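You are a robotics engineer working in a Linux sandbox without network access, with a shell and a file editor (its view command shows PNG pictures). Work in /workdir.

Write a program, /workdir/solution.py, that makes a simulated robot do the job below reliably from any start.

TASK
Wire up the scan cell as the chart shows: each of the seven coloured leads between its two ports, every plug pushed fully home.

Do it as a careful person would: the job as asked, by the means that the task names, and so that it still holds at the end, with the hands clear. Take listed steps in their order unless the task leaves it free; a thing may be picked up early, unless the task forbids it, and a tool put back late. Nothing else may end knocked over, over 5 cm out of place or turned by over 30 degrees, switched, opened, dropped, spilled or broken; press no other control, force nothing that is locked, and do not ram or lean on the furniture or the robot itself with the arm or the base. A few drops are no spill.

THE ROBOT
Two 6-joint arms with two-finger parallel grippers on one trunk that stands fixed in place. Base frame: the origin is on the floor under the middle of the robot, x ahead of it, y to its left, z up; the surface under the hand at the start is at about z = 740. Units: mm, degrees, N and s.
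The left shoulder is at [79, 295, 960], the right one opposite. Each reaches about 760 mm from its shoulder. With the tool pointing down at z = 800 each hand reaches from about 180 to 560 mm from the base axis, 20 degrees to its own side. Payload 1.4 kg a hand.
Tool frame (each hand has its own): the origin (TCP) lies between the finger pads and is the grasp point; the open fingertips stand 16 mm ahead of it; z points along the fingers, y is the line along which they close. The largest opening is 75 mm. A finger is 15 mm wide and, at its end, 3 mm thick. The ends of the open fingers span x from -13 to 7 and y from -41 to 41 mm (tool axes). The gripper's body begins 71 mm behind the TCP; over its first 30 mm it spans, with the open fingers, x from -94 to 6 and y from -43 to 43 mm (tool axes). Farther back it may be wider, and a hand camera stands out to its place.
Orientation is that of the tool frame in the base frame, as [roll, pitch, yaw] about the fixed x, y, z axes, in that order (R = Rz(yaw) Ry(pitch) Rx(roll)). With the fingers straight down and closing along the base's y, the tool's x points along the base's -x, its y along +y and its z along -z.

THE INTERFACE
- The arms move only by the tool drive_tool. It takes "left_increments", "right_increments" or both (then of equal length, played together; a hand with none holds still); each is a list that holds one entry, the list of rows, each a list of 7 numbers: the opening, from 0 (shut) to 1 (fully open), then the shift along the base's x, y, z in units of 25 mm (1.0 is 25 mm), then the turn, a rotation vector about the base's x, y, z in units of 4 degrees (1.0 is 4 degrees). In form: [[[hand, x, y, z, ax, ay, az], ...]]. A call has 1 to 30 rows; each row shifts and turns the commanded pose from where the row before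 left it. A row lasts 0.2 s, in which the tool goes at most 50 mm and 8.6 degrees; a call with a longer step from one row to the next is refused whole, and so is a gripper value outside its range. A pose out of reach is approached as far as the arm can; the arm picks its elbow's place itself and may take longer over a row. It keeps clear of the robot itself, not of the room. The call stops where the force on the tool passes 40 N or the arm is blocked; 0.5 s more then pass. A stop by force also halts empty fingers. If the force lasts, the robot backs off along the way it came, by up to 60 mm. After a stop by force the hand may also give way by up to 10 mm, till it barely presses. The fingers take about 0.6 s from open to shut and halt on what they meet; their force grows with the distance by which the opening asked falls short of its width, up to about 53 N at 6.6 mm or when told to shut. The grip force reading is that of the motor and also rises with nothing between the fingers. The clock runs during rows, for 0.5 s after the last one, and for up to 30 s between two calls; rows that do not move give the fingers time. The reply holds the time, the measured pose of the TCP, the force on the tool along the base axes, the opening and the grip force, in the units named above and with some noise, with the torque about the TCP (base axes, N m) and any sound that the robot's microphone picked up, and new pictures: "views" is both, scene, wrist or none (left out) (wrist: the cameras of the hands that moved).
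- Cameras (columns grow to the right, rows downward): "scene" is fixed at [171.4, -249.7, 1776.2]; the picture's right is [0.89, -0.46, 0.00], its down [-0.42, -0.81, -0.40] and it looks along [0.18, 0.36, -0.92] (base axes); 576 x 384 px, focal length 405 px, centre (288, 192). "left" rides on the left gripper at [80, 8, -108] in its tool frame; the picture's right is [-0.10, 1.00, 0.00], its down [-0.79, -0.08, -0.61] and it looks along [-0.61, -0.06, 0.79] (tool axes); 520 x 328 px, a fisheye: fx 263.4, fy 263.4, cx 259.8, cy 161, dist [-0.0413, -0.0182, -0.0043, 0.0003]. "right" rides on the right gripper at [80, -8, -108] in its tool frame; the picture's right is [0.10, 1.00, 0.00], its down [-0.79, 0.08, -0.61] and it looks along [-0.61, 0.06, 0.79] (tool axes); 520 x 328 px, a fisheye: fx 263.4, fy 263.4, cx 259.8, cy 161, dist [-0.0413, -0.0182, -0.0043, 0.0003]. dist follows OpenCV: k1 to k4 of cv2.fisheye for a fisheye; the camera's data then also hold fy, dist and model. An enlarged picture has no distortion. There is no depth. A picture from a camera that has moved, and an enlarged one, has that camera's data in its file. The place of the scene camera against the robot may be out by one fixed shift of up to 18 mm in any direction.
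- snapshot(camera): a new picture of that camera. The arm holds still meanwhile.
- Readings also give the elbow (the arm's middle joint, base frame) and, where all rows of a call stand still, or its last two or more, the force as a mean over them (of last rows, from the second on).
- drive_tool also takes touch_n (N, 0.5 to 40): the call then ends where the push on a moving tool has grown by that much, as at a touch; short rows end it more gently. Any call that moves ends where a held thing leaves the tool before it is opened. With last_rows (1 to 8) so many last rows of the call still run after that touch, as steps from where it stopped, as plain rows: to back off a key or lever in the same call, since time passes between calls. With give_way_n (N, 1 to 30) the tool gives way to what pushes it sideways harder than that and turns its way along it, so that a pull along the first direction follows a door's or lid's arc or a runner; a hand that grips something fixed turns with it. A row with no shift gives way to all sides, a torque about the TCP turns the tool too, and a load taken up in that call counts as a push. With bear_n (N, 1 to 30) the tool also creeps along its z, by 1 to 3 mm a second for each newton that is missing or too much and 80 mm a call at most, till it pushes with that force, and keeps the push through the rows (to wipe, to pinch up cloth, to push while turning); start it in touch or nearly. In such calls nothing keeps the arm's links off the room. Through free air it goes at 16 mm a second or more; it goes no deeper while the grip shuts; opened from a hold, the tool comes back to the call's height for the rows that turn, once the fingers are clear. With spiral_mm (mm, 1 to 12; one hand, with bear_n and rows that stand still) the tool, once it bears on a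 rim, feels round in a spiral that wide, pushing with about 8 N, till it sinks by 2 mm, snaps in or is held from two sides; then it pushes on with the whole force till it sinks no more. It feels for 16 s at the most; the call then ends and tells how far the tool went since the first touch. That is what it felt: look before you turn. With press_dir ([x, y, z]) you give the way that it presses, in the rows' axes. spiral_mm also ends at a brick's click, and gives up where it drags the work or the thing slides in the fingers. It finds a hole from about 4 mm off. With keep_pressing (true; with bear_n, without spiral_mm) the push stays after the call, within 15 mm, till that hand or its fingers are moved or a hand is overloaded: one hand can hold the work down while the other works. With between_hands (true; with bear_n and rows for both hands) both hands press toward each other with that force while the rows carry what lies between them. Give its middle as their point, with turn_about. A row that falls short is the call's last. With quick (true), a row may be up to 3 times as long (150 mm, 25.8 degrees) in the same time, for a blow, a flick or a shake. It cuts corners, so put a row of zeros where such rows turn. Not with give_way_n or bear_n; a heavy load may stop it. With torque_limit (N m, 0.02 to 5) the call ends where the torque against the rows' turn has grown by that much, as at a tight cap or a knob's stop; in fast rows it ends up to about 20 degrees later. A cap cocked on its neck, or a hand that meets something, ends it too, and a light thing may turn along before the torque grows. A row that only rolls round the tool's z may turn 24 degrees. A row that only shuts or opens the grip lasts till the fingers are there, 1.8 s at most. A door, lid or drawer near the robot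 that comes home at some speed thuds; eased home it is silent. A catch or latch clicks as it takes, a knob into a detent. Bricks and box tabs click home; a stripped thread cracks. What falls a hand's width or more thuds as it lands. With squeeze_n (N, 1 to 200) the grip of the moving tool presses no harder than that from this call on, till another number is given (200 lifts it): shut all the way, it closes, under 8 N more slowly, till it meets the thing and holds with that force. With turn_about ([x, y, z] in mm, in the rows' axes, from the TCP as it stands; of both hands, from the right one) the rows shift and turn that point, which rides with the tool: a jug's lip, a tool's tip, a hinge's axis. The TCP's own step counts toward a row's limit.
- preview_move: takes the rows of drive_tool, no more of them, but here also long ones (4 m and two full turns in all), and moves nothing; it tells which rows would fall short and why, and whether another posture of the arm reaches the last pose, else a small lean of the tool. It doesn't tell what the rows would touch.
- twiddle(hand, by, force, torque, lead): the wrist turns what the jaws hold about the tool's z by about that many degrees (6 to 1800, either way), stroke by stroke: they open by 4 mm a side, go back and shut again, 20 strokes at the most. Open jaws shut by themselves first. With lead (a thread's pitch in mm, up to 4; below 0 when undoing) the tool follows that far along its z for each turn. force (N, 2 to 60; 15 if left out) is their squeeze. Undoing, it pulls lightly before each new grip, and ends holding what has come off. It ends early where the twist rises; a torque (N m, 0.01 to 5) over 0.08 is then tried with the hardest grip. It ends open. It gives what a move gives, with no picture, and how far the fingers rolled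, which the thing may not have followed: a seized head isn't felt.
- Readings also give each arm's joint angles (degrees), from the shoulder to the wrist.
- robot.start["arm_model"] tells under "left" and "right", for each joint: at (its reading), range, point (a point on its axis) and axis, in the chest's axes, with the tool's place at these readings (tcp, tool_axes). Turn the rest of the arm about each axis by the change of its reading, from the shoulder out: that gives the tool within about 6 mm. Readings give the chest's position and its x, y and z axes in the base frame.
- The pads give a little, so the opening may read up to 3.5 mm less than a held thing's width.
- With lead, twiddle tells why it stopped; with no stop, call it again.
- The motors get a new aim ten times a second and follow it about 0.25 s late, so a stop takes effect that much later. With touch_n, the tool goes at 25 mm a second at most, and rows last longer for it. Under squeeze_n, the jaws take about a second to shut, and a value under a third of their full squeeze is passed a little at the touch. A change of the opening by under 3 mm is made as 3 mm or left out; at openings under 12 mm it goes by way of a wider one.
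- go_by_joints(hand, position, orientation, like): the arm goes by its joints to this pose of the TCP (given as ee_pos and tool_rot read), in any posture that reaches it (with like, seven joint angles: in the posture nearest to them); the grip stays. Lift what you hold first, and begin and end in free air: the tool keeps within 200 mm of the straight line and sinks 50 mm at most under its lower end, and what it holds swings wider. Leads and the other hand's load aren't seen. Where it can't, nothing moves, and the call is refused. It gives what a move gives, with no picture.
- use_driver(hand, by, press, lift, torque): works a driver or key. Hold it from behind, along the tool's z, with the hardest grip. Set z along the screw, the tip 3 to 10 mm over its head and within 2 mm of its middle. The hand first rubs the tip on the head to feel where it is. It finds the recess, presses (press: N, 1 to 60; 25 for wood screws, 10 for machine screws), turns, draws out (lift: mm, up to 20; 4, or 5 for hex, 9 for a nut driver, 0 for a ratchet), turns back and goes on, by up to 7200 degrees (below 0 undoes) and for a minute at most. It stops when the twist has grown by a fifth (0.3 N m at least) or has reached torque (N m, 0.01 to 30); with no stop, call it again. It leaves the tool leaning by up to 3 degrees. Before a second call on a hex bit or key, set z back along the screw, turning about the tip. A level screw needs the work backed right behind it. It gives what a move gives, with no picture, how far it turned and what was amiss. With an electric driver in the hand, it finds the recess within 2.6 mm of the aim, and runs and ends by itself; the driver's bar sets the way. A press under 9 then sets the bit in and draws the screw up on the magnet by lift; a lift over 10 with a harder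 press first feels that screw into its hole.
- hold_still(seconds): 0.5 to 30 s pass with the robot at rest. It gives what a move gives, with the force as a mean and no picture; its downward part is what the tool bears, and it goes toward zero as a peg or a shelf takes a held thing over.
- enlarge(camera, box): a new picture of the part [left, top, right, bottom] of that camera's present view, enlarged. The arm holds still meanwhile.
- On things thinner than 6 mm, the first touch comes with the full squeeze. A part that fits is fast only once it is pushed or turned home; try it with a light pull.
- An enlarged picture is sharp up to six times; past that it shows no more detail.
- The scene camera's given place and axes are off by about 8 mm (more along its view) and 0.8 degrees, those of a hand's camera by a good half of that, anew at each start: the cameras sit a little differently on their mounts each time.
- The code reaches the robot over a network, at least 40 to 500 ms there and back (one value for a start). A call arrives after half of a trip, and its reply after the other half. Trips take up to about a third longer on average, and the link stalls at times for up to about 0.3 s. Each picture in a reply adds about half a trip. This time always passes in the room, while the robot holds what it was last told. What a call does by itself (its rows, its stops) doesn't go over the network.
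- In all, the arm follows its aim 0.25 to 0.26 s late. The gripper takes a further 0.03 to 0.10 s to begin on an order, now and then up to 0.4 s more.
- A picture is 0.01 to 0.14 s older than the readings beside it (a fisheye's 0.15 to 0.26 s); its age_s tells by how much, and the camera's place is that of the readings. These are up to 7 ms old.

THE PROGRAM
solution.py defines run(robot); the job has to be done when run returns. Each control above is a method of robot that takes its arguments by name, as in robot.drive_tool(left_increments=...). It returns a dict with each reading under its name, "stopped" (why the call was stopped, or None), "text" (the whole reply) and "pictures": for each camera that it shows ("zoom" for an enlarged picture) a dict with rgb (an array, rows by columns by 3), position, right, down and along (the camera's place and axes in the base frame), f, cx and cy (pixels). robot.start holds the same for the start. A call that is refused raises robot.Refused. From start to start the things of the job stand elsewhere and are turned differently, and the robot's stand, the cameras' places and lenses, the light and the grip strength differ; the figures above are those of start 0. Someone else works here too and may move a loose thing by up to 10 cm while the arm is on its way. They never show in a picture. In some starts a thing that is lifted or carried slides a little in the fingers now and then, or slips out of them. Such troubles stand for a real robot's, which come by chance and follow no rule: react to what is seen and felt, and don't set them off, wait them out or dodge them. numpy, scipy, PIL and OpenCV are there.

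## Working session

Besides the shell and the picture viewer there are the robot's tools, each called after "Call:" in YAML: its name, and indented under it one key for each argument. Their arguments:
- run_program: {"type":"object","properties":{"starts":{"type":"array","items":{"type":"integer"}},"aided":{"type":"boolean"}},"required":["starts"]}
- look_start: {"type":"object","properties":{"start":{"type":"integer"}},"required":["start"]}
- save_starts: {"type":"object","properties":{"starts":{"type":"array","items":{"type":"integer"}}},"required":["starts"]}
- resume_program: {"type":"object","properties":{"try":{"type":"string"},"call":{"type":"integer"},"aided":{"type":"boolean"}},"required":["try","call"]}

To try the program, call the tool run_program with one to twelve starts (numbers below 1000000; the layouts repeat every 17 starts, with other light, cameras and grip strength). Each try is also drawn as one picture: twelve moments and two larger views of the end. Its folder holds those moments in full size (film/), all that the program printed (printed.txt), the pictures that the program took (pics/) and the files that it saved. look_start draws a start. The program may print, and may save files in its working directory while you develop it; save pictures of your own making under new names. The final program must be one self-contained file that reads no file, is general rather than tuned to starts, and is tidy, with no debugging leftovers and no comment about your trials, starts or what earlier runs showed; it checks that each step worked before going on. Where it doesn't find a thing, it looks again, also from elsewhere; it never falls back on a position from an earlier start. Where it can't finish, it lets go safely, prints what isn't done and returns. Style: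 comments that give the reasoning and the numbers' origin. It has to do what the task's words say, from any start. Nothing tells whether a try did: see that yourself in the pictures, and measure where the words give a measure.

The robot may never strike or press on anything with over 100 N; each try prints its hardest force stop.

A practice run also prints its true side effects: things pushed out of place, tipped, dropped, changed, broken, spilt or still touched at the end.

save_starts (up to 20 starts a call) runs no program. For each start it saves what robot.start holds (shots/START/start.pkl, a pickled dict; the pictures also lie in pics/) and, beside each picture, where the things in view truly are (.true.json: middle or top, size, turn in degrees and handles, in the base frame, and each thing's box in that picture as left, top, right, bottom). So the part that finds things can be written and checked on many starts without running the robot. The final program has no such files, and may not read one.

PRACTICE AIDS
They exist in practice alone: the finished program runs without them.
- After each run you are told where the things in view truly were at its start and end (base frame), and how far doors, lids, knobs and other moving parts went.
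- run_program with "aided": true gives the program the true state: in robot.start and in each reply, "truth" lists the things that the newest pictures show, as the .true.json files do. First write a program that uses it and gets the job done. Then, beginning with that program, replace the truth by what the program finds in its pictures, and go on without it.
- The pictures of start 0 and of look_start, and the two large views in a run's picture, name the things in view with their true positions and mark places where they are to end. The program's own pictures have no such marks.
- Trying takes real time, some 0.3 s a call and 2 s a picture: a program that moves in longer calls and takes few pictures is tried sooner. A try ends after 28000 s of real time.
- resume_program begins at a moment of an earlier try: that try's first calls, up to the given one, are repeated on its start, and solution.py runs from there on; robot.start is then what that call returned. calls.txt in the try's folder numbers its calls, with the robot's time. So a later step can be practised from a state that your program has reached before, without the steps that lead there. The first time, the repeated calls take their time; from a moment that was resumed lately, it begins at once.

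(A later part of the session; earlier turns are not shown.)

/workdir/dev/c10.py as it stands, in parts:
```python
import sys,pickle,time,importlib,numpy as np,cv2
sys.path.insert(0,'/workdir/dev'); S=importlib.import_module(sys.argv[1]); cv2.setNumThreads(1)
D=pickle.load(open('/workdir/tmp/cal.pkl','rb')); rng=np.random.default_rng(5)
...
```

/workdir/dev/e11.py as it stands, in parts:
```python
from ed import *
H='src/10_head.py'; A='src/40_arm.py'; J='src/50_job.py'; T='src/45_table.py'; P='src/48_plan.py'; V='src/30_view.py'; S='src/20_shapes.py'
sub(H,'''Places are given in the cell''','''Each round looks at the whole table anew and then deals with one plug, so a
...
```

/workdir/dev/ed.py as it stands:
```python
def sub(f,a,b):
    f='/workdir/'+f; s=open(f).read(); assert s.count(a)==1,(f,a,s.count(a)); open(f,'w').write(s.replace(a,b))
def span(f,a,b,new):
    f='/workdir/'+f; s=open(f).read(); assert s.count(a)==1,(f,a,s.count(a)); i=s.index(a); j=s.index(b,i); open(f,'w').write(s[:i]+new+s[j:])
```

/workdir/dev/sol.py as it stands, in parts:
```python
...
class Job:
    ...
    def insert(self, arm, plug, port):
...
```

Call:
run_program:
  starts: [89,90,91,92,93,94,95,96,98,105,121,122]

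```text
start 89: the program ran to its end; ended at 1160 s after 560 calls; force stops 0; side effects: none; picture: runs/027_start89/film.png
truly, at the start (base frame, mm): blue lead middle [289.0, 269.0, 743.0]; blue plug middle [419.0, 301.0, 746.0], turned -79.0 degrees; blue plug middle [415.0, 283.0, 746.0], turned -78.0 degrees; yellow lead middle [327.0, -46.0, 743.0]; yellow plug middle [455.0, -11.0, 746.0], turned -84.0 degrees; yellow plug middle [459.0, -52.0, 746.0], turned -84.0 degrees; green lead middle [349.0, 461.0, 743.0]; green plug middle [479.0, 434.0, 746.0], turned -111.0 degrees; green plug middle [464.0, 395.0, 746.0], turned -111.0 degrees; orange lead middle [376.0, 212.0, 743.0]; orange plug middle [506.0, 229.0, 746.0], turned -87.0 degrees; orange plug middle [507.0, 188.0, 746.0], turned -93.0 degrees; purple lead middle [344.0, -287.0, 743.0]; purple plug middle [474.0, -284.0, 746.0], turned -98.0 degrees; purple plug middle [468.0, -325.0, 746.0], turned -98.0 degrees; red lead middle [363.0, 92.0, 743.0]
truly, at the end (base frame, mm): blue lead middle [428.0, 311.0, 754.0]; blue plug middle [544.0, 426.0, 772.0], turned -90.0 degrees; blue plug middle [544.0, 195.0, 772.0], turned -90.0 degrees; yellow lead middle [448.0, 270.0, 755.0]; yellow plug middle [545.0, 155.0, 772.0], turned -90.0 degrees; yellow plug middle [545.0, 384.0, 772.0], turned -90.0 degrees; green lead middle [421.0, 206.0, 756.0]; green plug middle [545.0, 290.0, 772.0], turned -90.0 degrees; green plug middle [545.0, 115.0, 772.0], turned -90.0 degrees; orange lead middle [421.0, -8.0, 756.0]; orange plug middle [545.0, 75.0, 772.0], turned -90.0 degrees; orange plug middle [545.0, -95.0, 772.0], turned -90.0 degrees; purple lead middle [447.0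, -70.0, 753.0]; purple plug middle [542.0, 35.0, 772.0], turned -90.0 degrees; purple plug middle [542.0, -179.0, 772.0], turned -90.0 degrees; red lead middle [470.0, -155.0, 761.0]

start 90: the program ran to its end; ended at 259 s after 144 calls; force stops 0; side effects: none; picture: runs/027_start90/film.png
truly, at the start (base frame, mm): blue lead middle [345.0, 201.0, 743.0]; blue plug middle [477.0, 211.0, 746.0], turned -95.0 degrees; blue plug middle [474.0, 169.0, 746.0], turned -95.0 degrees; yellow lead middle [381.0, -147.0, 743.0]; yellow plug middle [512.0, -130.0, 746.0], turned -92.0 degrees; yellow plug middle [511.0, -172.0, 746.0], turned -92.0 degrees; green lead middle [342.0, 273.0, 743.0]; green plug middle [470.0, 309.0, 746.0], turned -84.0 degrees; green plug middle [474.0, 267.0, 746.0], turned -84.0 degrees; orange lead middle [363.0, 113.0, 743.0]; orange plug middle [494.0, 130.0, 746.0], turned -92.0 degrees; orange plug middle [493.0, 88.0, 746.0], turned -92.0 degrees; purple lead middle [371.0, -344.0, 743.0]; purple plug middle [500.0, -336.0, 746.0], turned -96.0 degrees; purple plug middle [496.0, -378.0, 746.0], turned -96.0 degrees; red lead middle [342.0, -23.0, 743.0]
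truly, at the end (base frame, mm): blue lead middle [430.0, 262.0, 754.0]; blue plug middle [545.0, 376.0, 772.0], turned -90.0 degrees; blue plug middle [544.0, 145.0, 772.0], turned -90.0 degrees; yellow lead middle [406.0, 137.0, 766.0]; yellow plug middle [545.0, 105.0, 772.0], turned -90.0 degrees; yellow plug middle [436.0, 57.0, 750.0], turned -18.0 degrees; green lead middle [331.0, 307.0, 743.0]; green plug middle [431.0, 419.0, 746.0], turned -60.0 degrees; green plug middle [474.0, 267.0, 746.0], turned -85.0 degrees; orange lead middle [358.0, 133.0, 743.0]; orange plug middle [490.0, 130.0, 746.0], turned -96.0 degrees; orange plug middle [476.0, 64.0, 746.0], turned -114.0 degrees; purple lead middle [371.0, -344.0, 743.0]; purple plug middle [500.0, -336.0, 746.0], turned -96.0 degrees; purple plug middle [496.0, -378.0, 746.0], turned -96.0 degrees; red lead middle [343.0, -23.0, 743.0]
CRASH

start 91: the program ran to its end; ended at 803 s after 420 calls; force stops 0; side effects: none; picture: runs/027_start91/film.png
truly, at the start (base frame, mm): blue lead middle [371.0, 262.0, 744.0]; blue plug middle [497.0, 263.0, 746.0], turned -101.0 degrees; blue plug middle [502.0, 223.0, 746.0], turned -99.0 degrees; yellow lead middle [298.0, -38.0, 743.0]; yellow plug middle [430.0, -28.0, 746.0], turned -95.0 degrees; yellow plug middle [426.0, -70.0, 746.0], turned -95.0 degrees; green lead middle [321.0, 314.0, 744.0]; green plug middle [442.0, 375.0, 746.0], turned -72.0 degrees; green plug middle [449.0, 335.0, 746.0], turned -71.0 degrees; orange lead middle [382.0, 98.0, 743.0]; orange plug middle [498.0, 161.0, 746.0], turned -71.0 degrees; orange plug middle [512.0, 122.0, 746.0], turned -71.0 degrees; purple lead middle [340.0, -391.0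, 743.0]; purple plug middle [434.0, -301.0, 746.0], turned -56.0 degrees; purple plug middle [458.0, -336.0, 746.0], turned -56.0 degrees; red lead middle [378.0, -21.0, 744.0]
truly, at the end (base frame, mm): blue lead middle [430.0, 312.0, 752.0]; blue plug middle [545.0, 426.0, 772.0], turned -90.0 degrees; blue plug middle [545.0, 195.0, 772.0], turned -90.0 degrees; yellow lead middle [463.0, 259.0, 762.0]; yellow plug middle [545.0, 155.0, 772.0], turned -91.0 degrees; yellow plug middle [545.0, 384.0, 772.0], turned -89.0 degrees; green lead middle [421.0, 201.0, 761.0]; green plug middle [545.0, 290.0, 772.0], turned -102.0 degrees; green plug middle [545.0, 115.0, 772.0], turned -90.0 degrees; orange lead middle [420.0, -7.0, 757.0]; orange plug middle [545.0, 75.0, 772.0], turned -90.0 degrees; orange plug middle [545.0, -95.0, 772.0], turned -91.0 degrees; purple lead middle [428.0, -71.0, 751.0]; purple plug middle [542.0, 35.0, 772.0], turned -89.0 degrees; purple plug middle [542.0, -179.0, 772.0], turned -90.0 degrees; red lead middle [442.0, -160.0, 758.0]

start 92: the program ran to its end; ended at 970 s after 470 calls; force stops 0; side effects: none; picture: runs/027_start92/film.png
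truly, at the start (base frame, mm): blue lead middle [276.0, 101.0, 744.0]; blue plug middle [385.0, 176.0, 746.0], turned -62.0 degrees; blue plug middle [403.0, 138.0, 747.0], turned -65.0 degrees; yellow lead middle [336.0, -67.0, 745.0]; yellow plug middle [458.0, -119.0, 746.0], turned -122.0 degrees; yellow plug middle [435.0, -155.0, 746.0], turned -118.0 degrees; green lead middle [390.0, 212.0, 743.0]; green plug middle [499.0, 179.0, 746.0], turned -89.0 degrees; green plug middle [500.0, 137.0, 746.0], turned -89.0 degrees; orange lead middle [378.0, 85.0, 743.0]; orange plug middle [511.0, 83.0, 746.0], turned -100.0 degrees; orange plug middle [502.0, 42.0, 746.0], turned -100.0 degrees; purple lead middle [350.0, -353.0, 743.0]; purple plug middle [477.0, -378.0, 746.0], turned -110.0 degrees; purple plug middle [463.0, -417.0, 746.0], turned -110.0 degrees; red lead middle [376.0, -42.0, 745.0]
truly, at the end (base frame, mm): blue lead middle [428.0, 212.0, 758.0]; blue plug middle [545.0, 326.0, 772.0], turned -90.0 degrees; blue plug middle [545.0, 95.0, 772.0], turned -90.0 degrees; yellow lead middle [448.0, 167.0, 757.0]; yellow plug middle [545.0, 55.0, 772.0], turned -90.0 degrees; yellow plug middle [545.0, 284.0, 772.0], turned -90.0 degrees; green lead middle [432.0, 108.0, 769.0]; green plug middle [545.0, 190.0, 772.0], turned 90.0 degrees; green plug middle [545.0, 15.0, 772.0], turned -90.0 degrees; orange lead middle [421.0, -113.0, 756.0]; orange plug middle [545.0, -25.0, 772.0], turned -90.0 degrees; orange plug middle [545.0, -195.0, 772.0], turned -90.0 degrees; purple lead middle [428.0, -172.0, 751.0]; purple plug middle [542.0, -65.0, 772.0], turned -90.0 degrees; purple plug middle [542.0, -279.0, 772.0], turned -90.0 degrees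; red lead middle [450.0, -251.0, 761.0]

start 93: the program ran to its end; ended at 604 s after 293 calls; force stops 0; side effects: none; picture: runs/027_start93/film.png
truly, at the start (base frame, mm): blue lead middle [284.0, 209.0, 743.0]; blue plug middle [401.0, 270.0, 746.0], turned -72.0 degrees; blue plug middle [414.0, 230.0, 746.0], turned -72.0 degrees; yellow lead middle [370.0, -33.0, 743.0]; yellow plug middle [500.0, -6.0, 746.0], turned -88.0 degrees; yellow plug middle [502.0, -48.0, 746.0], turned -88.0 degrees; green lead middle [309.0, 312.0, 743.0]; green plug middle [418.0, 387.0, 746.0], turned -64.0 degrees; green plug middle [437.0, 349.0, 746.0], turned -64.0 degrees; orange lead middle [382.0, 212.0, 747.0]; orange plug middle [501.0, 157.0, 746.0], turned -125.0 degrees; orange plug middle [477.0, 122.0, 746.0], turned -125.0 degrees; purple lead middle [277.0, -322.0, 743.0]; purple plug middle [382.0, -245.0, 746.0], turned -63.0 degrees; purple plug middle [401.0, -283.0, 746.0], turned -63.0 degrees; red lead middle [357.0, 34.0, 743.0]
truly, at the end (base frame, mm): blue lead middle [430.0, 310.0, 751.0]; blue plug middle [545.0, 426.0, 772.0], turned -90.0 degrees; blue plug middle [545.0, 195.0, 772.0], turned -90.0 degrees; yellow lead middle [440.0, 267.0, 761.0]; yellow plug middle [545.0, 155.0, 772.0], turned -91.0 degrees; yellow plug middle [545.0, 383.0, 772.0], turned -89.0 degrees; green lead middle [343.0, 393.0, 743.0]; green plug middle [471.0, 458.0, 746.0], turned -70.0 degrees; green plug middle [469.0, 327.0, 746.0], turned -106.0 degrees; orange lead middle [408.0, 91.0, 752.0]; orange plug middle [545.0, 75.0, 772.0], turned 90.0 degrees; orange plug middle [320.0, -19.0, 746.0], turned -36.0 degrees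; purple lead middle [277.0, -322.0, 743.0]; purple plug middle [382.0, -245.0, 746.0], turned -63.0 degrees; purple plug middle [401.0, -283.0, 746.0], turned -64.0 degrees; red lead middle [439.0, -152.0, 756.0]
CRASH

start 94: the program ran to its end; ended at 536 s after 246 calls; force stops 1, the hardest at 41 N; side effects: none; picture: runs/027_start94/film.png
truly, at the start (base frame, mm): blue lead middle [331.0, 305.0, 743.0]; blue plug middle [446.0, 370.0, 746.0], turned -69.0 degrees; blue plug middle [461.0, 331.0, 746.0], turned -69.0 degrees; yellow lead middle [379.0, -94.0, 746.0]; yellow plug middle [486.0, -23.0, 746.0], turned -63.0 degrees; yellow plug middle [506.0, -60.0, 746.0], turned -63.0 degrees; green lead middle [377.0, 479.0, 743.0]; green plug middle [508.0, 493.0, 746.0], turned -93.0 degrees; green plug middle [506.0, 451.0, 746.0], turned -93.0 degrees; orange lead middle [326.0, 202.0, 744.0]; orange plug middle [442.0, 264.0, 746.0], turned -72.0 degrees; orange plug middle [457.0, 224.0, 746.0], turned -69.0 degrees; purple lead middle [313.0, -229.0, 743.0]; purple plug middle [440.0, -202.0, 746.0], turned -88.0 degrees; purple plug middle [442.0, -244.0, 746.0], turned -88.0 degrees; red lead middle [314.0, 213.0, 745.0]
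truly, at the end (base frame, mm): blue lead middle [430.0, 361.0, 754.0]; blue plug middle [545.0, 476.0, 772.0], turned -90.0 degrees; blue plug middle [545.0, 245.0, 772.0], turned -90.0 degrees; yellow lead middle [427.0, 324.0, 759.0]; yellow plug middle [545.0, 434.0, 772.0], turned -90.0 degrees; yellow plug middle [545.0, 205.0, 772.0], turned -90.0 degrees; green lead middle [365.0, 501.0, 743.0]; green plug middle [471.0, 605.0, 746.0], turned -62.0 degrees; green plug middle [506.0, 451.0, 746.0], turned -93.0 degrees; orange lead middle [333.0, 174.0, 743.0]; orange plug middle [443.0, 264.0, 746.0], turned -71.0 degrees; orange plug middle [470.0, 104.0, 746.0], turned -107.0 degrees; purple lead middle [427.0, -24.0, 753.0]; purple plug middle [543.0, 85.0, 772.0], turned -90.0 degrees; purple plug middle [542.0, -129.0, 772.0], turned -90.0 degrees; red lead middle [316.0, 168.0, 745.0]
CRASH

start 95: the program ran to its end; ended at 960 s after 436 calls; force stops 0; side effects: none; picture: runs/027_start95/film.png
truly, at the start (base frame, mm): blue lead middle [323.0, 151.0, 743.0]; blue plug middle [435.0, 221.0, 746.0], turned -67.0 degrees; blue plug middle [451.0, 182.0, 746.0], turned -67.0 degrees; yellow lead middle [347.0, -223.0, 743.0]; yellow plug middle [452.0, -142.0, 746.0], turned -62.0 degrees; yellow plug middle [472.0, -179.0, 746.0], turned -62.0 degrees; green lead middle [377.0, 289.0, 743.0]; green plug middle [500.0, 338.0, 746.0], turned -78.0 degrees; green plug middle [509.0, 297.0, 746.0], turned -78.0 degrees; orange lead middle [358.0, 34.0, 743.0]; orange plug middle [487.0, 59.0, 746.0], turned -88.0 degrees; orange plug middle [489.0, 17.0, 746.0], turned -88.0 degrees; purple lead middle [364.0, -423.0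, 743.0]; purple plug middle [492.0, -402.0, 746.0], turned -90.0 degrees; purple plug middle [492.0, -444.0, 746.0], turned -90.0 degrees; red lead middle [330.0, -144.0, 743.0]
truly, at the end (base frame, mm): blue lead middle [430.0, 212.0, 753.0]; blue plug middle [545.0, 326.0, 772.0], turned -90.0 degrees; blue plug middle [544.0, 95.0, 772.0], turned -90.0 degrees; yellow lead middle [438.0, 157.0, 750.0]; yellow plug middle [545.0, 284.0, 772.0], turned -90.0 degrees; yellow plug middle [545.0, 55.0, 772.0], turned -91.0 degrees; green lead middle [421.0, 105.0, 757.0]; green plug middle [545.0, 190.0, 772.0], turned -90.0 degrees; green plug middle [545.0, 15.0, 771.0], turned -90.0 degrees; orange lead middle [421.0, -108.0, 755.0]; orange plug middle [545.0, -25.0, 772.0], turned -90.0 degrees; orange plug middle [545.0, -195.0, 772.0], turned -91.0 degrees; purple lead middle [428.0, -172.0, 751.0]; purple plug middle [542.0, -65.0, 772.0], turned -90.0 degrees; purple plug middle [542.0, -279.0, 771.0], turned -90.0 degrees; red lead middle [440.0, -250.0, 756.0]

start 96: the program ran to its end; ended at 515 s after 267 calls; force stops 0; side effects: none; picture: runs/027_start96/film.png
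truly, at the start (base frame, mm): blue lead middle [363.0, 45.0, 745.0]; blue plug middle [469.0, 121.0, 746.0], turned -67.0 degrees; blue plug middle [490.0, 84.0, 747.0], turned -64.0 degrees; yellow lead middle [291.0, -219.0, 743.0]; yellow plug middle [411.0, -162.0, 746.0], turned -74.0 degrees; yellow plug middle [423.0, -202.0, 746.0], turned -74.0 degrees; green lead middle [371.0, 216.0, 743.0]; green plug middle [501.0, 242.0, 746.0], turned -88.0 degrees; green plug middle [503.0, 200.0, 746.0], turned -88.0 degrees; orange lead middle [365.0, 46.0, 744.0]; orange plug middle [491.0, 8.0, 746.0], turned -114.0 degrees; orange plug middle [474.0, -30.0, 746.0], turned -115.0 degrees; purple lead middle [331.0, -330.0, 744.0]; purple plug middle [445.0, -391.0, 746.0], turned -128.0 degrees; purple plug middle [419.0, -425.0, 746.0], turned -127.0 degrees; red lead middle [392.0, -130.0, 743.0]
truly, at the end (base frame, mm): blue lead middle [430.0, 159.0, 754.0]; blue plug middle [545.0, 276.0, 772.0], turned -90.0 degrees; blue plug middle [544.0, 45.0, 772.0], turned -90.0 degrees; yellow lead middle [428.0, 123.0, 758.0]; yellow plug middle [545.0, 234.0, 772.0], turned -90.0 degrees; yellow plug middle [545.0, 5.0, 772.0], turned 40.0 degrees; green lead middle [364.0, 253.0, 743.0]; green plug middle [471.0, 353.0, 746.0], turned -62.0 degrees; green plug middle [503.0, 200.0, 746.0], turned -94.0 degrees; orange lead middle [380.0, 138.0, 744.0]; orange plug middle [465.0, 45.0, 746.0], turned -144.0 degrees; orange plug middle [451.0, 23.0, 746.0], turned -153.0 degrees; purple lead middle [427.0, -219.0, 753.0]; purple plug middle [542.0, -115.0, 772.0], turned -89.0 degrees; purple plug middle [542.0, -329.0, 772.0], turned -90.0 degrees; red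 lead middle [448.0, -291.0, 753.0]
CRASH

start 98: the program ran to its end; ended at 478 s after 238 calls; force stops 0; side effects: none; picture: runs/027_start98/film.png
truly, at the start (base frame, mm): blue lead middle [379.0, 333.0, 744.0]; blue plug middle [509.0, 298.0, 746.0], turned -117.0 degrees; blue plug middle [483.0, 253.0, 746.0], turned -113.0 degrees; yellow lead middle [328.0, -66.0, 743.0]; yellow plug middle [459.0, -47.0, 746.0], turned -91.0 degrees; yellow plug middle [458.0, -89.0, 746.0], turned -91.0 degrees; green lead middle [334.0, 313.0, 743.0]; green plug middle [438.0, 398.0, 747.0], turned -60.0 degrees; green plug middle [456.0, 362.0, 747.0], turned -59.0 degrees; orange lead middle [292.0, 131.0, 743.0]; orange plug middle [430.0, 148.0, 746.0], turned -83.0 degrees; orange plug middle [413.0, 113.0, 746.0], turned -82.0 degrees; purple lead middle [376.0, -279.0, 743.0]; purple plug middle [498.0, -321.0, 746.0], turned -118.0 degrees; purple plug middle [478.0, -358.0, 746.0], turned -118.0 degrees; red lead middle [348.0, 52.0, 743.0]
truly, at the end (base frame, mm): blue lead middle [433.0, 314.0, 759.0]; blue plug middle [544.0, 426.0, 772.0], turned -90.0 degrees; blue plug middle [545.0, 195.0, 772.0], turned 90.0 degrees; yellow lead middle [442.0, 268.0, 760.0]; yellow plug middle [545.0, 155.0, 772.0], turned -90.0 degrees; yellow plug middle [545.0, 384.0, 772.0], turned -90.0 degrees; green lead middle [385.0, 343.0, 747.0]; green plug middle [434.0, 466.0, 746.0], turned 152.0 degrees; green plug middle [495.0, 407.0, 746.0], turned 106.0 degrees; orange lead middle [421.0, -12.0, 753.0]; orange plug middle [545.0, 75.0, 772.0], turned -90.0 degrees; orange plug middle [545.0, -95.0, 772.0], turned -90.0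 degrees; purple lead middle [376.0, -279.0, 743.0]; purple plug middle [498.0, -321.0, 746.0], turned -118.0 degrees; purple plug middle [478.0, -358.0, 746.0], turned -118.0 degrees; red lead middle [441.0, -154.0, 754.0]
CRASH

start 105: the program ran to its end; ended at 316 s after 155 calls; force stops 0; side effects: none; picture: runs/027_start105/film.png
truly, at the start (base frame, mm): blue lead middle [374.0, 143.0, 743.0]; blue plug middle [471.0, 233.0, 746.0], turned -56.0 degrees; blue plug middle [494.0, 198.0, 746.0], turned -57.0 degrees; yellow lead middle [356.0, -42.0, 743.0]; yellow plug middle [478.0, -101.0, 746.0], turned -126.0 degrees; yellow plug middle [449.0, -132.0, 746.0], turned -119.0 degrees; green lead middle [317.0, 315.0, 743.0]; green plug middle [448.0, 338.0, 746.0], turned -89.0 degrees; green plug middle [449.0, 296.0, 746.0], turned -89.0 degrees; orange lead middle [301.0, 84.0, 744.0]; orange plug middle [428.0, 111.0, 747.0], turned -88.0 degrees; orange plug middle [434.0, 69.0, 746.0], turned -88.0 degrees; purple lead middle [294.0, -296.0, 743.0]; purple plug middle [424.0, -333.0, 746.0], turned -110.0 degrees; purple plug middle [397.0, -363.0, 746.0], turned -108.0 degrees; red lead middle [342.0, -17.0, 745.0]
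truly, at the end (base frame, mm): blue lead middle [429.0, 262.0, 754.0]; blue plug middle [545.0, 376.0, 771.0], turned -90.0 degrees; blue plug middle [545.0, 145.0, 772.0], turned -90.0 degrees; yellow lead middle [442.0, 193.0, 756.0]; yellow plug middle [545.0, 105.0, 772.0], turned -90.0 degrees; yellow plug middle [545.0, 334.0, 772.0], turned -89.0 degrees; green lead middle [314.0, 334.0, 743.0]; green plug middle [432.0, 418.0, 746.0], turned -68.0 degrees; green plug middle [449.0, 296.0, 746.0], turned -89.0 degrees; orange lead middle [306.0, 95.0, 743.0]; orange plug middle [427.0, 114.0, 746.0], turned -96.0 degrees; orange plug middle [444.0, 82.0, 746.0], turned -89.0 degrees; purple lead middle [366.0, -88.0, 747.0]; purple plug middle [542.0, -15.0, 772.0], turned -90.0 degrees; purple plug middle [314.0, -277.0, 746.0], turned 177.0 degrees; red lead middle [401.0, 137.0, 752.0]
CRASH

start 121: the program ran to its end; ended at 865 s after 421 calls; force stops 0; side effects: none; picture: runs/027_start121/film.png
truly, at the start (base frame, mm): blue lead middle [376.0, 196.0, 743.0]; blue plug middle [488.0, 266.0, 746.0], turned -67.0 degrees; blue plug middle [505.0, 227.0, 746.0], turned -67.0 degrees; yellow lead middle [331.0, -77.0, 743.0]; yellow plug middle [459.0, -43.0, 746.0], turned -84.0 degrees; yellow plug middle [463.0, -84.0, 746.0], turned -84.0 degrees; green lead middle [347.0, 452.0, 743.0]; green plug middle [477.0, 429.0, 746.0], turned -109.0 degrees; green plug middle [463.0, 389.0, 746.0], turned -109.0 degrees; orange lead middle [375.0, 140.0, 745.0]; orange plug middle [511.0, 165.0, 746.0], turned -87.0 degrees; orange plug middle [497.0, 140.0, 746.0], turned -75.0 degrees; purple lead middle [294.0,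 -294.0, 743.0]; purple plug middle [419.0, -260.0, 746.0], turned -84.0 degrees; purple plug middle [423.0, -302.0, 746.0], turned -84.0 degrees; red lead middle [381.0, 104.0, 746.0]
truly, at the end (base frame, mm): blue lead middle [430.0, 310.0, 753.0]; blue plug middle [545.0, 426.0, 772.0], turned -90.0 degrees; blue plug middle [545.0, 195.0, 772.0], turned -90.0 degrees; yellow lead middle [445.0, 265.0, 758.0]; yellow plug middle [545.0, 155.0, 772.0], turned -90.0 degrees; yellow plug middle [545.0, 384.0, 772.0], turned -89.0 degrees; green lead middle [422.0, 215.0, 757.0]; green plug middle [545.0, 290.0, 772.0], turned -90.0 degrees; green plug middle [545.0, 115.0, 772.0], turned -90.0 degrees; orange lead middle [421.0, -7.0, 755.0]; orange plug middle [545.0, 75.0, 772.0], turned -90.0 degrees; orange plug middle [545.0, -95.0, 772.0], turned -90.0 degrees; purple lead middle [450.0, -72.0, 759.0]; purple plug middle [543.0, 35.0, 772.0], turned -90.0 degrees; purple plug middle [542.0, -179.0, 772.0], turned -90.0 degrees; red lead middle [442.0, -151.0, 752.0]

start 122: the program ran to its end; ended at 301 s after 154 calls; force stops 0; side effects: none; picture: runs/027_start122/film.png
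truly, at the start (base frame, mm): blue lead middle [374.0, 143.0, 743.0]; blue plug middle [471.0, 233.0, 746.0], turned -56.0 degrees; blue plug middle [494.0, 198.0, 746.0], turned -57.0 degrees; yellow lead middle [356.0, -42.0, 743.0]; yellow plug middle [478.0, -101.0, 746.0], turned -126.0 degrees; yellow plug middle [449.0, -132.0, 746.0], turned -119.0 degrees; green lead middle [317.0, 315.0, 743.0]; green plug middle [448.0, 338.0, 746.0], turned -89.0 degrees; green plug middle [449.0, 296.0, 746.0], turned -89.0 degrees; orange lead middle [301.0, 84.0, 744.0]; orange plug middle [428.0, 111.0, 747.0], turned -88.0 degrees; orange plug middle [434.0, 69.0, 746.0], turned -88.0 degrees; purple lead middle [294.0, -296.0, 743.0]; purple plug middle [424.0, -333.0, 746.0], turned -110.0 degrees; purple plug middle [397.0, -363.0, 746.0], turned -108.0 degrees; red lead middle [342.0, -17.0, 745.0]
truly, at the end (base frame, mm): blue lead middle [429.0, 262.0, 754.0]; blue plug middle [544.0, 145.0, 772.0], turned -90.0 degrees; yellow lead middle [440.0, 193.0, 755.0]; yellow plug middle [545.0, 105.0, 772.0], turned -90.0 degrees; yellow plug middle [545.0, 334.0, 772.0], turned -89.0 degrees; green lead middle [314.0, 335.0, 743.0]; green plug middle [433.0, 417.0, 746.0], turned -68.0 degrees; green plug middle [449.0, 296.0, 746.0], turned -89.0 degrees; orange lead middle [308.0, 94.0, 743.0]; orange plug middle [428.0, 114.0, 746.0], turned -98.0 degrees; orange plug middle [448.0, 83.0, 746.0], turned -88.0 degrees; purple lead middle [365.0, -88.0, 747.0]; purple plug middle [542.0, -15.0, 772.0], turned -90.0 degrees; purple plug middle [312.0, -277.0, 746.0], turned 178.0 degrees; red lead middle [404.0, 129.0, 750.0]; red plug middle [491.0,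 39.0, 747.0], turned 57.0 degrees
CRASH
```

```bash
cd /workdir/runs; for s in 90 93 94 96 98 105 122; do echo == $s; tail -n 7 027_start$s/out.txt | cut -c1-220; done; cat 027_start90/printed.txt | tail -20
```

```text
== 90
    fit = max(fit, *map(fitted, found[:1 + guesses // 20]), key=lambda fit: fit.match)
  File "solution.py", line 917, in <lambda>
    fit = max(fit, *map(fitted, found[:1 + guesses // 20]), key=lambda fit: fit.match)
                                                                            ^^^^^^^^^
AttributeError: 'numpy.ndarray' object has no attribute 'match'

144 cpu 46.57
== 93
    fit = max(fit, *map(fitted, found[:1 + guesses // 20]), key=lambda fit: fit.match)
  File "solution.py", line 917, in <lambda>
    fit = max(fit, *map(fitted, found[:1 + guesses // 20]), key=lambda fit: fit.match)
                                                                            ^^^^^^^^^
AttributeError: 'numpy.ndarray' object has no attribute 'match'

293 cpu 80.15
== 94
    fit = max(fit, *map(fitted, found[:1 + guesses // 20]), key=lambda fit: fit.match)
  File "solution.py", line 917, in <lambda>
    fit = max(fit, *map(fitted, found[:1 + guesses // 20]), key=lambda fit: fit.match)
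                                                                            ^^^^^^^^^
AttributeError: 'numpy.ndarray' object has no attribute 'match'

246 cpu 73.37
== 96
    fit = max(fit, *map(fitted, found[:1 + guesses // 20]), key=lambda fit: fit.match)
  File "solution.py", line 917, in <lambda>
    fit = max(fit, *map(fitted, found[:1 + guesses // 20]), key=lambda fit: fit.match)
                                                                            ^^^^^^^^^
AttributeError: 'numpy.ndarray' object has no attribute 'match'

267 cpu 66.93
== 98
    fit = max(fit, *map(fitted, found[:1 + guesses // 20]), key=lambda fit: fit.match)
  File "solution.py", line 917, in <lambda>
    fit = max(fit, *map(fitted, found[:1 + guesses // 20]), key=lambda fit: fit.match)
                                                                            ^^^^^^^^^
AttributeError: 'numpy.ndarray' object has no attribute 'match'

238 cpu 69.60
== 105
    fit = max(fit, *map(fitted, found[:1 + guesses // 20]), key=lambda fit: fit.match)
  File "solution.py", line 917, in <lambda>
    fit = max(fit, *map(fitted, found[:1 + guesses // 20]), key=lambda fit: fit.match)
                                                                            ^^^^^^^^^
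AttributeError: 'numpy.ndarray' object has no attribute 'match'

155 cpu 46.45
== 122
    fit = max(fit, *map(fitted, found[:1 + guesses // 20]), key=lambda fit: fit.match)
  File "solution.py", line 917, in <lambda>
    fit = max(fit, *map(fitted, found[:1 + guesses // 20]), key=lambda fit: fit.match)
                                                                            ^^^^^^^^^
AttributeError: 'numpy.ndarray' object has no attribute 'match'

154 cpu 50.25
CRASH
```

```bash
cd /workdir; cat > /tmp/e.py <<'P'
import sys; sys.path.insert(0,'/workdir/dev')
from ed import *
sub('src/40_arm.py','''fit = max(fit, *map(fitted, found[:1 + guesses // 20]), key=lambda fit: fit.match)''','''fit = max([fit, *map(fitted, found[:1 + guesses // 20])], key=lambda fit: fit.match)''')
P
python3 /tmp/e.py; cat src/30_view.py
```

```text
# ----------------------------------------------------------------- pictures

class Fit(NamedTuple):
    offset: np.ndarray   # the twist from the expected pose
    spread: np.ndarray   # its covariance
    match: float         # share of the shape's visible edge points that the picture has
    seen: int            # number of visible edge points


class Layer(NamedTuple):
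    """Images of one lead."""
    sharp: np.ndarray    # it is darker than its surroundings, with true edges
    even: np.ndarray     # the same, alike in light and shade, but with edges 0.17 mm inward
    mask: np.ndarray     # 1 on it and 0 elsewhere


class Plug(NamedTuple):
    colour: str
    pose: np.ndarray
    score: float         # from 0 to 1: how well its outline and its colour match

    def hangs_in_port(self):
        return self.pose[0, 3] > -32 and self.pose[2, 3] > 26


def sample(image, pixels):
    """The image at an array of pixels with two leading axes."""
    if not pixels.size:
        return np.zeros(pixels.shape[:2])
    return cv2.remap(image, pixels.astype(np.float32), None, cv2.INTER_LINEAR,
                     borderMode=cv2.BORDER_REPLICATE)


def blur(image, width):
    return cv2.GaussianBlur(image, (0, 0), width)


def variances(*deviations):
    return np.diag(np.square(deviations))


def ramp(value, zero, one):
    return np.clip((value - zero) / (one - zero), 0, 1)


class View:
    """A picture from a hand camera. Its attribute camera is the camera's pose."""

    def __init__(self, picture, camera, mount, opening):
        self.camera = camera
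        self.focal = picture["f"]
        self.centre = np.array([picture["cx"], picture["cy"]]) - 0.5
        # The lightest quarter of any picture is white table or grey housing.
        rgb = blur(np.float32(picture["rgb"]), 0.8)
        least = rgb.min(2)
        white = np.median(rgb[least >= np.percentile(least, 75)], 0) + 1
        self.rgb = rgb * (white.mean() / white)
        self.chroma = self.rgb @ np.complex64(np.exp(2j * np.pi * np.arange(3) / 3))
        self.grey = self.rgb.mean(2)
        self.saturation = np.abs(self.chroma) / (3 * self.grey + 15)
        # The square root evens out the grain between light and shade.
        self.tone = np.sqrt(self.rgb + 4) / 4
        self.free = np.pad(np.ones(np.subtract(self.grey.shape, 6), np.uint8), 3)
        self.layers = {}
        for hull in hand_hulls(opening):
            self.hide(apply(camera @ inv(mount), hull))

    def project(self, points):
        """Pixels of points in the camera's frame."""
        return points[..., :2] / np.maximum(points[..., 2:], 1) * self.focal + self.centre

    def pixels(self, points):
        """Pixels of points in the cell frame."""
        return self.project(apply(inv(self.camera), points))

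    def hide(self, points):
        """Leave the convex hull of these points out of all further fits."""
        hull = cv2.convexHull(np.round(self.pixels(points)).astype(np.int32))
        cv2.fillConvexPoly(self.free, hull, 0)

    def without(self, poses, hull=PLUG_HULL):
        """A copy in which the plugs at these poses are hidden."""
        view = copy(self)
        view.free = self.free.copy()
        for T in poses:
            view.hide(apply(T, hull))
        return view

    def layer(self, colour):
        if colour not in self.layers:
            self.layers[colour] = (self.black_layer() if LEADS[colour].hue is None
                                   else self.hue_layer(LEADS[colour]))
        return self.layers[colour]

    def hue_layer(self, lead):
        # Each pixel is taken as a mix of grey and the two nearest of the leads' hues. So
        # shadows and all the other leads count as nothing.
        gaps = np.radians([(other.hue - lead.hue) % 360 for other in LEADS.values()
                           if other.hue not in (None, lead.hue)])
        turned = self.chroma * np.complex64(np.exp(-1j * np.radians(lead.hue)))
        slant = np.float32(np.where(turned.imag > 0, np.tan(gaps.min()), np.tan(gaps.max())))
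        amount = np.maximum(turned.real - turned.imag / slant, 0)
        return Layer(-amount / (8 * np.sqrt(cv2.blur(self.grey, (21, 21)) + 4)),
                     -amount / (5 * self.grey + 25) / lead.saturation,
                     ramp(self.saturation / lead.saturation, 0.35, 0.85)
                     * ramp(amount / (np.abs(self.chroma) + 0.1), 0.4, 0.6))

    def black_layer(self):
        # The hand's shadow is as dark as a black plug in the light, but wider than two
        # plugs side by side. Against its surroundings black has a third of the light.
        value = self.rgb.max(2)
        smooth, ground = blur(value, 1.5), np.zeros_like(value)
        for rows in np.array_split(np.arange(len(value)), 5):   # each band has its own scale
            ray = self.camera[:3, :3] @ (0, rows.mean() - self.centre[1], self.focal)
            size = max(int(-22 * ray[2] / self.camera[2, 3]), 5) * 2 + 1
            ground[rows] = cv2.morphologyEx(smooth, cv2.MORPH_CLOSE, np.ones((size, size)))[rows]
        return Layer(np.sqrt(value + 4) / 4, value / 150,
                     ramp(value / (ground + 1), 0.5, 0.3) * ramp(self.saturation, 0.18, 0.1))

    def cover(self, colour, points):
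        """How surely each point shows the colour, from 0 to 1; NaN where it is hidden."""
        pixels = self.pixels(points)
        return np.where(sample(self.free, pixels), sample(self.layer(colour).mask, pixels), np.nan)

    def draw(self, shape, T):
        """The visible edge points of a shape at the pose T in the camera's frame: their
        places, pixels, normals toward the bright side, and whether that side is known."""
        table = shape(inv(T)[:3, 3])
        points = apply(T, table[:, :3])
        pixels = self.project(points)
        keep = (sample(self.free, pixels[None])[0] > 0) & (points[:, 2] > 20)
        table, points, pixels = table[keep], points[keep], pixels[keep]
        along, bright = (self.project(points + 0.1 * table[:, i:i + 3] @ T[:3, :3].T) - pixels
                         for i in (3, 6))
        normals = unit(along)[:, ::-1] * (-1, 1)
        normals[np.sum(normals * bright, 1) < 0] *= -1
        return table[:, :3], pixels, normals, table[:, 6:].any(1)

    def search(self, image, shape, guesses, reach, coarse):
        """Slide each guessed pose over the picture by up to reach pixels, in steps of
        coarse, to where the edge directions agree most. Gives the poses, best first."""
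        drawings = [(T, *self.draw(shape, T)) for T in guesses]
        drawings = [drawing for drawing in drawings if len(drawing[1]) >= 20]
        if not drawings:
            return []
        covered = np.vstack([drawing[2] for drawing in drawings])
        low = np.maximum(covered.min(0) - reach - 3 * coarse, 0).astype(int)
        high = (covered.max(0) + reach + 3 * coarse).astype(int)
        small = cv2.resize(image[low[1]:high[1], low[0]:high[0]], None, fx=1 / coarse,
                           fy=1 / coarse, interpolation=cv2.INTER_AREA)
        dy, dx = np.gradient(blur(small, 0.7))
        slope = np.hypot(dx, dy) + 1e-6
        way, strength = (dx + 1j * dy) / slope, slope / (slope + 0.04)
        steps = int(reach / coarse)
        size = [fft.next_fast_len(max(n, steps) + steps + 1) for n in small.shape]
        # Squaring a direction makes it the same as its opposite.
        spectra = fft.fft2([strength * way, strength * way ** 2], size)
        found = []
        for T, places, pixels, normals, signed in drawings:
            u, v = np.round((pixels - low + 0.5) / coarse - 0.5).astype(int).T
            normal = normals @ (1, 1j)
            marks = np.zeros_like(spectra)
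            np.add.at(marks, (1 - signed, v, u), np.where(signed, normal, normal ** 2))
            score = fft.ifft2(np.sum(spectra * fft.fft2(marks).conj(), 0)).real
            score = np.roll(score, (steps, steps), (0, 1))[:2 * steps + 1, :2 * steps + 1]
            best = np.unravel_index(score.argmax(), score.shape)
            depth = apply(T, places)[:, 2].mean()
            slide = (np.array(best[::-1]) - steps) * coarse / self.focal * depth
            found.append((score[best] / (len(places) + 20), shift(*slide) @ T))
        return [T for _, T in sorted(found, key=lambda item: -item[0])]

    def scale(self, T):
        """Pixels to the mm at a pose."""
        return self.focal / max((inv(self.camera) @ T)[2, 3], 60)

    def slide(self, image, guesses, reach):
        """The same as search for a plug, with poses in the cell frame and reach in mm."""
        scale = self.scale(guesses[0])
        found = self.search(image, plug_shape, inv(self.camera) @ guesses, reach * scale,
                            int(0.7 * scale + 1))
        return [self.camera @ T for T in found]

    def raised(self, T, z):
        """The pose T, moved along its line of sight to the height z."""
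        ray = (self.camera - T)[:3, 3]
        return shift(*ray * (z - T[2, 3]) / ray[2]) @ T


def nearest_edges(image, pixels, normals, signed, reach):
    """For each pixel, the way along its normal to the likeliest edge, and from 0 to 1
    how clear that edge is (the grain makes slopes of up to about 0.025)."""
    ways = np.arange(-np.ceil(reach) - 1.5, np.ceil(reach) + 2)
    lines = pixels[:, None] + normals[:, None] * ways[:, None]
    aside = 1.5 * (normals[:, ::-1] * (1, -1))[:, None]
    slope = np.diff(sum(sample(image, lines + k * aside) for k in (-1, 0, 1)) / 3)
    slope = np.where(signed[:, None], slope, np.abs(slope))
    before, here, after = slope[:, :-2], slope[:, 1:-1], slope[:, 2:]
    ways = ways[1:-2] + 0.5
    peak = np.maximum(here, 0) * (here >= before) * (here > after)
    best = np.argmax(peak / (peak + 0.05) * np.exp(-0.5 * (ways / reach) ** 2), 1)
    before, here, after, peak = (a[np.arange(len(best)), best] for a in (before, here, after, peak))
    summit = 0.5 * (before - after) / np.minimum(before - 2 * here + after, -1e-9)
    return ways[best] + np.clip(summit, -0.5, 0.5), peak ** 2 / (peak ** 2 + 0.025 ** 2)


def refine(sights, shape, prior, offset):
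    """Pull a shape onto the nearest edges in one or more pictures. A sight consists of a view,
    its image, place(offset), which gives the shape's pose in the camera's frame, and the reach
    in pixels for each round. prior is the covariance of offset about zero."""
    # A seventh unknown is how far the light bleeds into the dark: about half a pixel.
    firmness = inv(block_diag(prior, 0.5 ** 2))
    for stage in range(len(sights[0][3])):
        rows = []
        for view, image, place, reaches in sights:
            places, pixels, normals, signed = view.draw(shape, place(offset))
            varied = [view.project(apply(place(offset + step), places))
                      for step in 0.01 * np.eye(6)]
            rows.append(np.column_stack([
                np.sum((varied - pixels) * normals, 2).T / 0.01, signed,
                *nearest_edges(image, pixels, normals, signed, reaches[stage]),
                np.full(len(places), reaches[stage])]))
        rows = np.vstack(rows)
        if len(rows) < 20:
            return Fit(offset, prior, 0.0, 0)
        slope, (gap, trust, reach) = rows[:, :7], rows[:, 7:].T
        step = np.zeros(7)
        for _ in range(5):
            # Far edges belong to something else. Neighbours share their errors, so
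            # each counts as uncertain by the whole reach.
            miss = gap - slope @ step
            weight = trust / (1 + (miss / (0.4 * reach)) ** 2) ** 2 / reach ** 2
            spread = inv(slope.T * weight @ slope + firmness)
            step = spread @ (slope.T * weight @ gap - firmness[:, :6] @ offset)
        offset = offset + step[:6]
    match = np.mean(trust * (np.abs(gap - slope @ step) < 0.7 * reach))
    return Fit(offset, spread[:6, :6], match, len(rows))


def occupied(views, colour, points):
    """From 0 to 1, whether a lead is at each point: all cameras that see it show so."""
    return np.nan_to_num(np.fmin.reduce([view.cover(colour, points) for view in views]))


def shows(views, colour, T, points=PLUG_CORE):
    """From 0 to 1, whether a plug at this pose would have the colour."""
    cover = np.array([view.cover(colour, apply(T, points)[None]) for view in views])
    return np.nansum(cover) / max(np.isfinite(cover).sum(), 1)


def fit_plug(views, colour, guesses, prior):
    """The plug that best matches the pictures near one of the guessed poses. prior is the
    covariance of its shift and turn from there."""
    plugs = [Plug(colour, np.eye(4), 0.0)]
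    for guess in guesses:
        sights = [(view, view.layer(colour).sharp,
                   lambda x, T=inv(view.camera) @ guess: T @ twist(x),
                   np.maximum(1.5, view.scale(guess) * np.array([3, 2, 1.4, 1, 0.6, 0.4])))
                  for view in views if shows([view], colour, guess) > 0]
        if sights:
            fit = refine(sights, plug_shape, prior, np.zeros(6))
            T = guess @ twist(fit.offset)
            # The body looks the same from both ends: only the cable tells them apart.
            score = (fit.match * min(1, fit.seen / 60) * min(1, shows(views, colour, T) + 0.2)
                     * (0.6 + 0.4 * ramp(shows(views, colour, T, PLUG_TAIL), 0.2, 0.7)))
            plugs.append(Plug(colour, T, score - 0.003 * fit.offset @ inv(prior) @ fit.offset))
    return max(plugs, key=lambda plug: plug.score)


def locate(views, view, colour, guesses, reach, height=8):
    """The plug that one of the views shows up to reach mm from a guessed pose, and likely
    at about that height."""
    found = view.slide(view.layer(colour).sharp, guesses, reach)[:3]
    lying = fit_plug(views, colour,
                     [flat(view.raised(T, BODY[2])) @ shift(z=BODY[2]) for T in found],
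                     variances(5, 5, 0.5, 1, 1, 10))
    if lying.score > 0.8:
        return lying
    # It may rest on other leads, or its cable may have rolled it over.
    starts = [view.raised(T, z) @ turn(z=yaw) @ turn(y=pitch) for T in found for yaw in (0, 180)
              for z in (8, 12, 17, 23, 31) for pitch in (0, -18, 18)]
    starts.sort(key=lambda T: -shows(views, colour, T, np.vstack([PLUG_CORE, PLUG_TAIL])))
    tilted = fit_plug(views, colour,
                      [T @ turn(x=angle) for T in starts[:4] for angle in (0, 45, 90, -45)],
                      variances(5, 5, 5, 20, 10, 10))
    doubt = 0.05 + 0.008 * abs(tilted.pose[2, 3] - height)   # the freer fit always matches better
    sunk = apply(tilted.pose, PLUG_CORNERS)[:, 2].min() < -4
    return tilted if tilted.score - doubt > lying.score and not sunk else lying


def find_in_port(views, port):
    """The plug that hangs in a port, however deep. Its score is low if there is none."""
    guesses = [home_pose(port) @ shift(-out) @ turn(x=angle)
               for out in (0, 5, 10) for angle in (0, 40, 90, -40)]
    return fit_plug(views, PORT_COLOUR[port], guesses, variances(4, 1, 1, 15, 5, 5))


def fit_held(view, colour, expected, roll):
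    """The plug between the fingers, which may have slid or tipped from the expected pose.
    roll is a further turn about its axis, which the result leaves out."""
    layer = view.layer(colour)
    votes = np.float32(np.where(layer.mask > 0, 1, -1) * view.free)
    whole = copy(view)
    whole.free = np.ones_like(view.free)   # the fingers lie behind it

    def area(T):
        # Edges alone could mistake its rear face, which is lit differently, for all of it.
        hull = cv2.convexHull(np.round(view.pixels(apply(T @ roll, PLUG_CORNERS))).astype(np.int32))
        inside = cv2.fillConvexPoly(np.zeros_like(view.free), hull, 1)
        return (cv2.mean(votes, inside)[0] * cv2.countNonZero(inside)
                / (300 * view.scale(expected) ** 2))

    def fitted(guess, prior):
        T = inv(view.camera) @ guess
        fit = refine([(whole, layer.even, lambda x: T @ twist(x) @ roll, (6, 4, 3, 2, 2, 2))],
                     lambda eye: plug_shape(eye, 0.35), prior, np.zeros(6))
        T = guess @ twist(fit.offset)
        return Plug(colour, T, np.sqrt(fit.match) * area(T))

    kept = fitted(expected, variances(1.2, 1, 1, 1.5, 1.5, 1.5))
    slides = sorted(grid(range(-12, 13, 3), 0, range(-4, 5)), key=norm)
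    guesses = [max((kept.pose @ shift(*way) @ turn(y=pitch) for way in slides),
                   key=lambda T: area(T) - 3e-4 * np.sum((T - expected)[:3, 3] ** 2))
               for pitch in range(-20, 21, 4)]
    slid = max((fitted(T, variances(8, 2, 4, 1.5, 4, 1.5)) for T in sorted(guesses, key=area)[-3:]),
               key=lambda plug: plug.score)
    # Where it was gripped is known better than one picture can tell.
    return slid if slid.score > 1.12 * kept.score else kept


def find_plug(views, colour):
    """The likeliest plug of a colour, anywhere on the table."""
    xs, ys = range(-350, -2), range(-620, 520)
    plane = grid(xs, ys, BODY[2]).reshape(len(xs), len(ys), 3)
    best = Plug(colour, np.eye(4), 0.0)
    for view in views:
        # A body is 16 mm wide; a cable has 4, and two side by side have 8. Gaps of a cable's
        # width count half, as one may lie across the body.
        mask = np.uint8(view.cover(colour, plane) > 0.5)
        closed = cv2.morphologyEx(mask, cv2.MORPH_CLOSE, np.ones((7, 7)))
        depth = sum(cv2.distanceTransform(m, cv2.DIST_L2, 5) for m in (mask, closed)) / 2
        depth[cv2.dilate(depth, np.ones((41, 41))) > 21] = 0   # a device or the floor
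        if colour == "black":   # the shadows under seated plugs look alike, but have no cable
            parts = cv2.connectedComponents(
                cv2.dilate(mask * (plane[..., 0] < -20), np.ones((9, 9))))[1]
            depth *= np.isin(parts, parts[(plane[..., 0] < -75) & (mask > 0)])
        points, depth = plane[depth > 4.8], depth[depth > 4.8]
        for _ in range(4):
            if best.score > 0.75 or not depth.any():
                break
            middle = points[depth.argmax()]
            depth *= norm(points - middle, axis=1) > 16
            guesses = [shift(*middle) @ turn(z=yaw) for yaw in range(0, 360, 15)]
            best = max(best, locate(views, view, colour, guesses, 16), key=lambda plug: plug.score)
    return best
```

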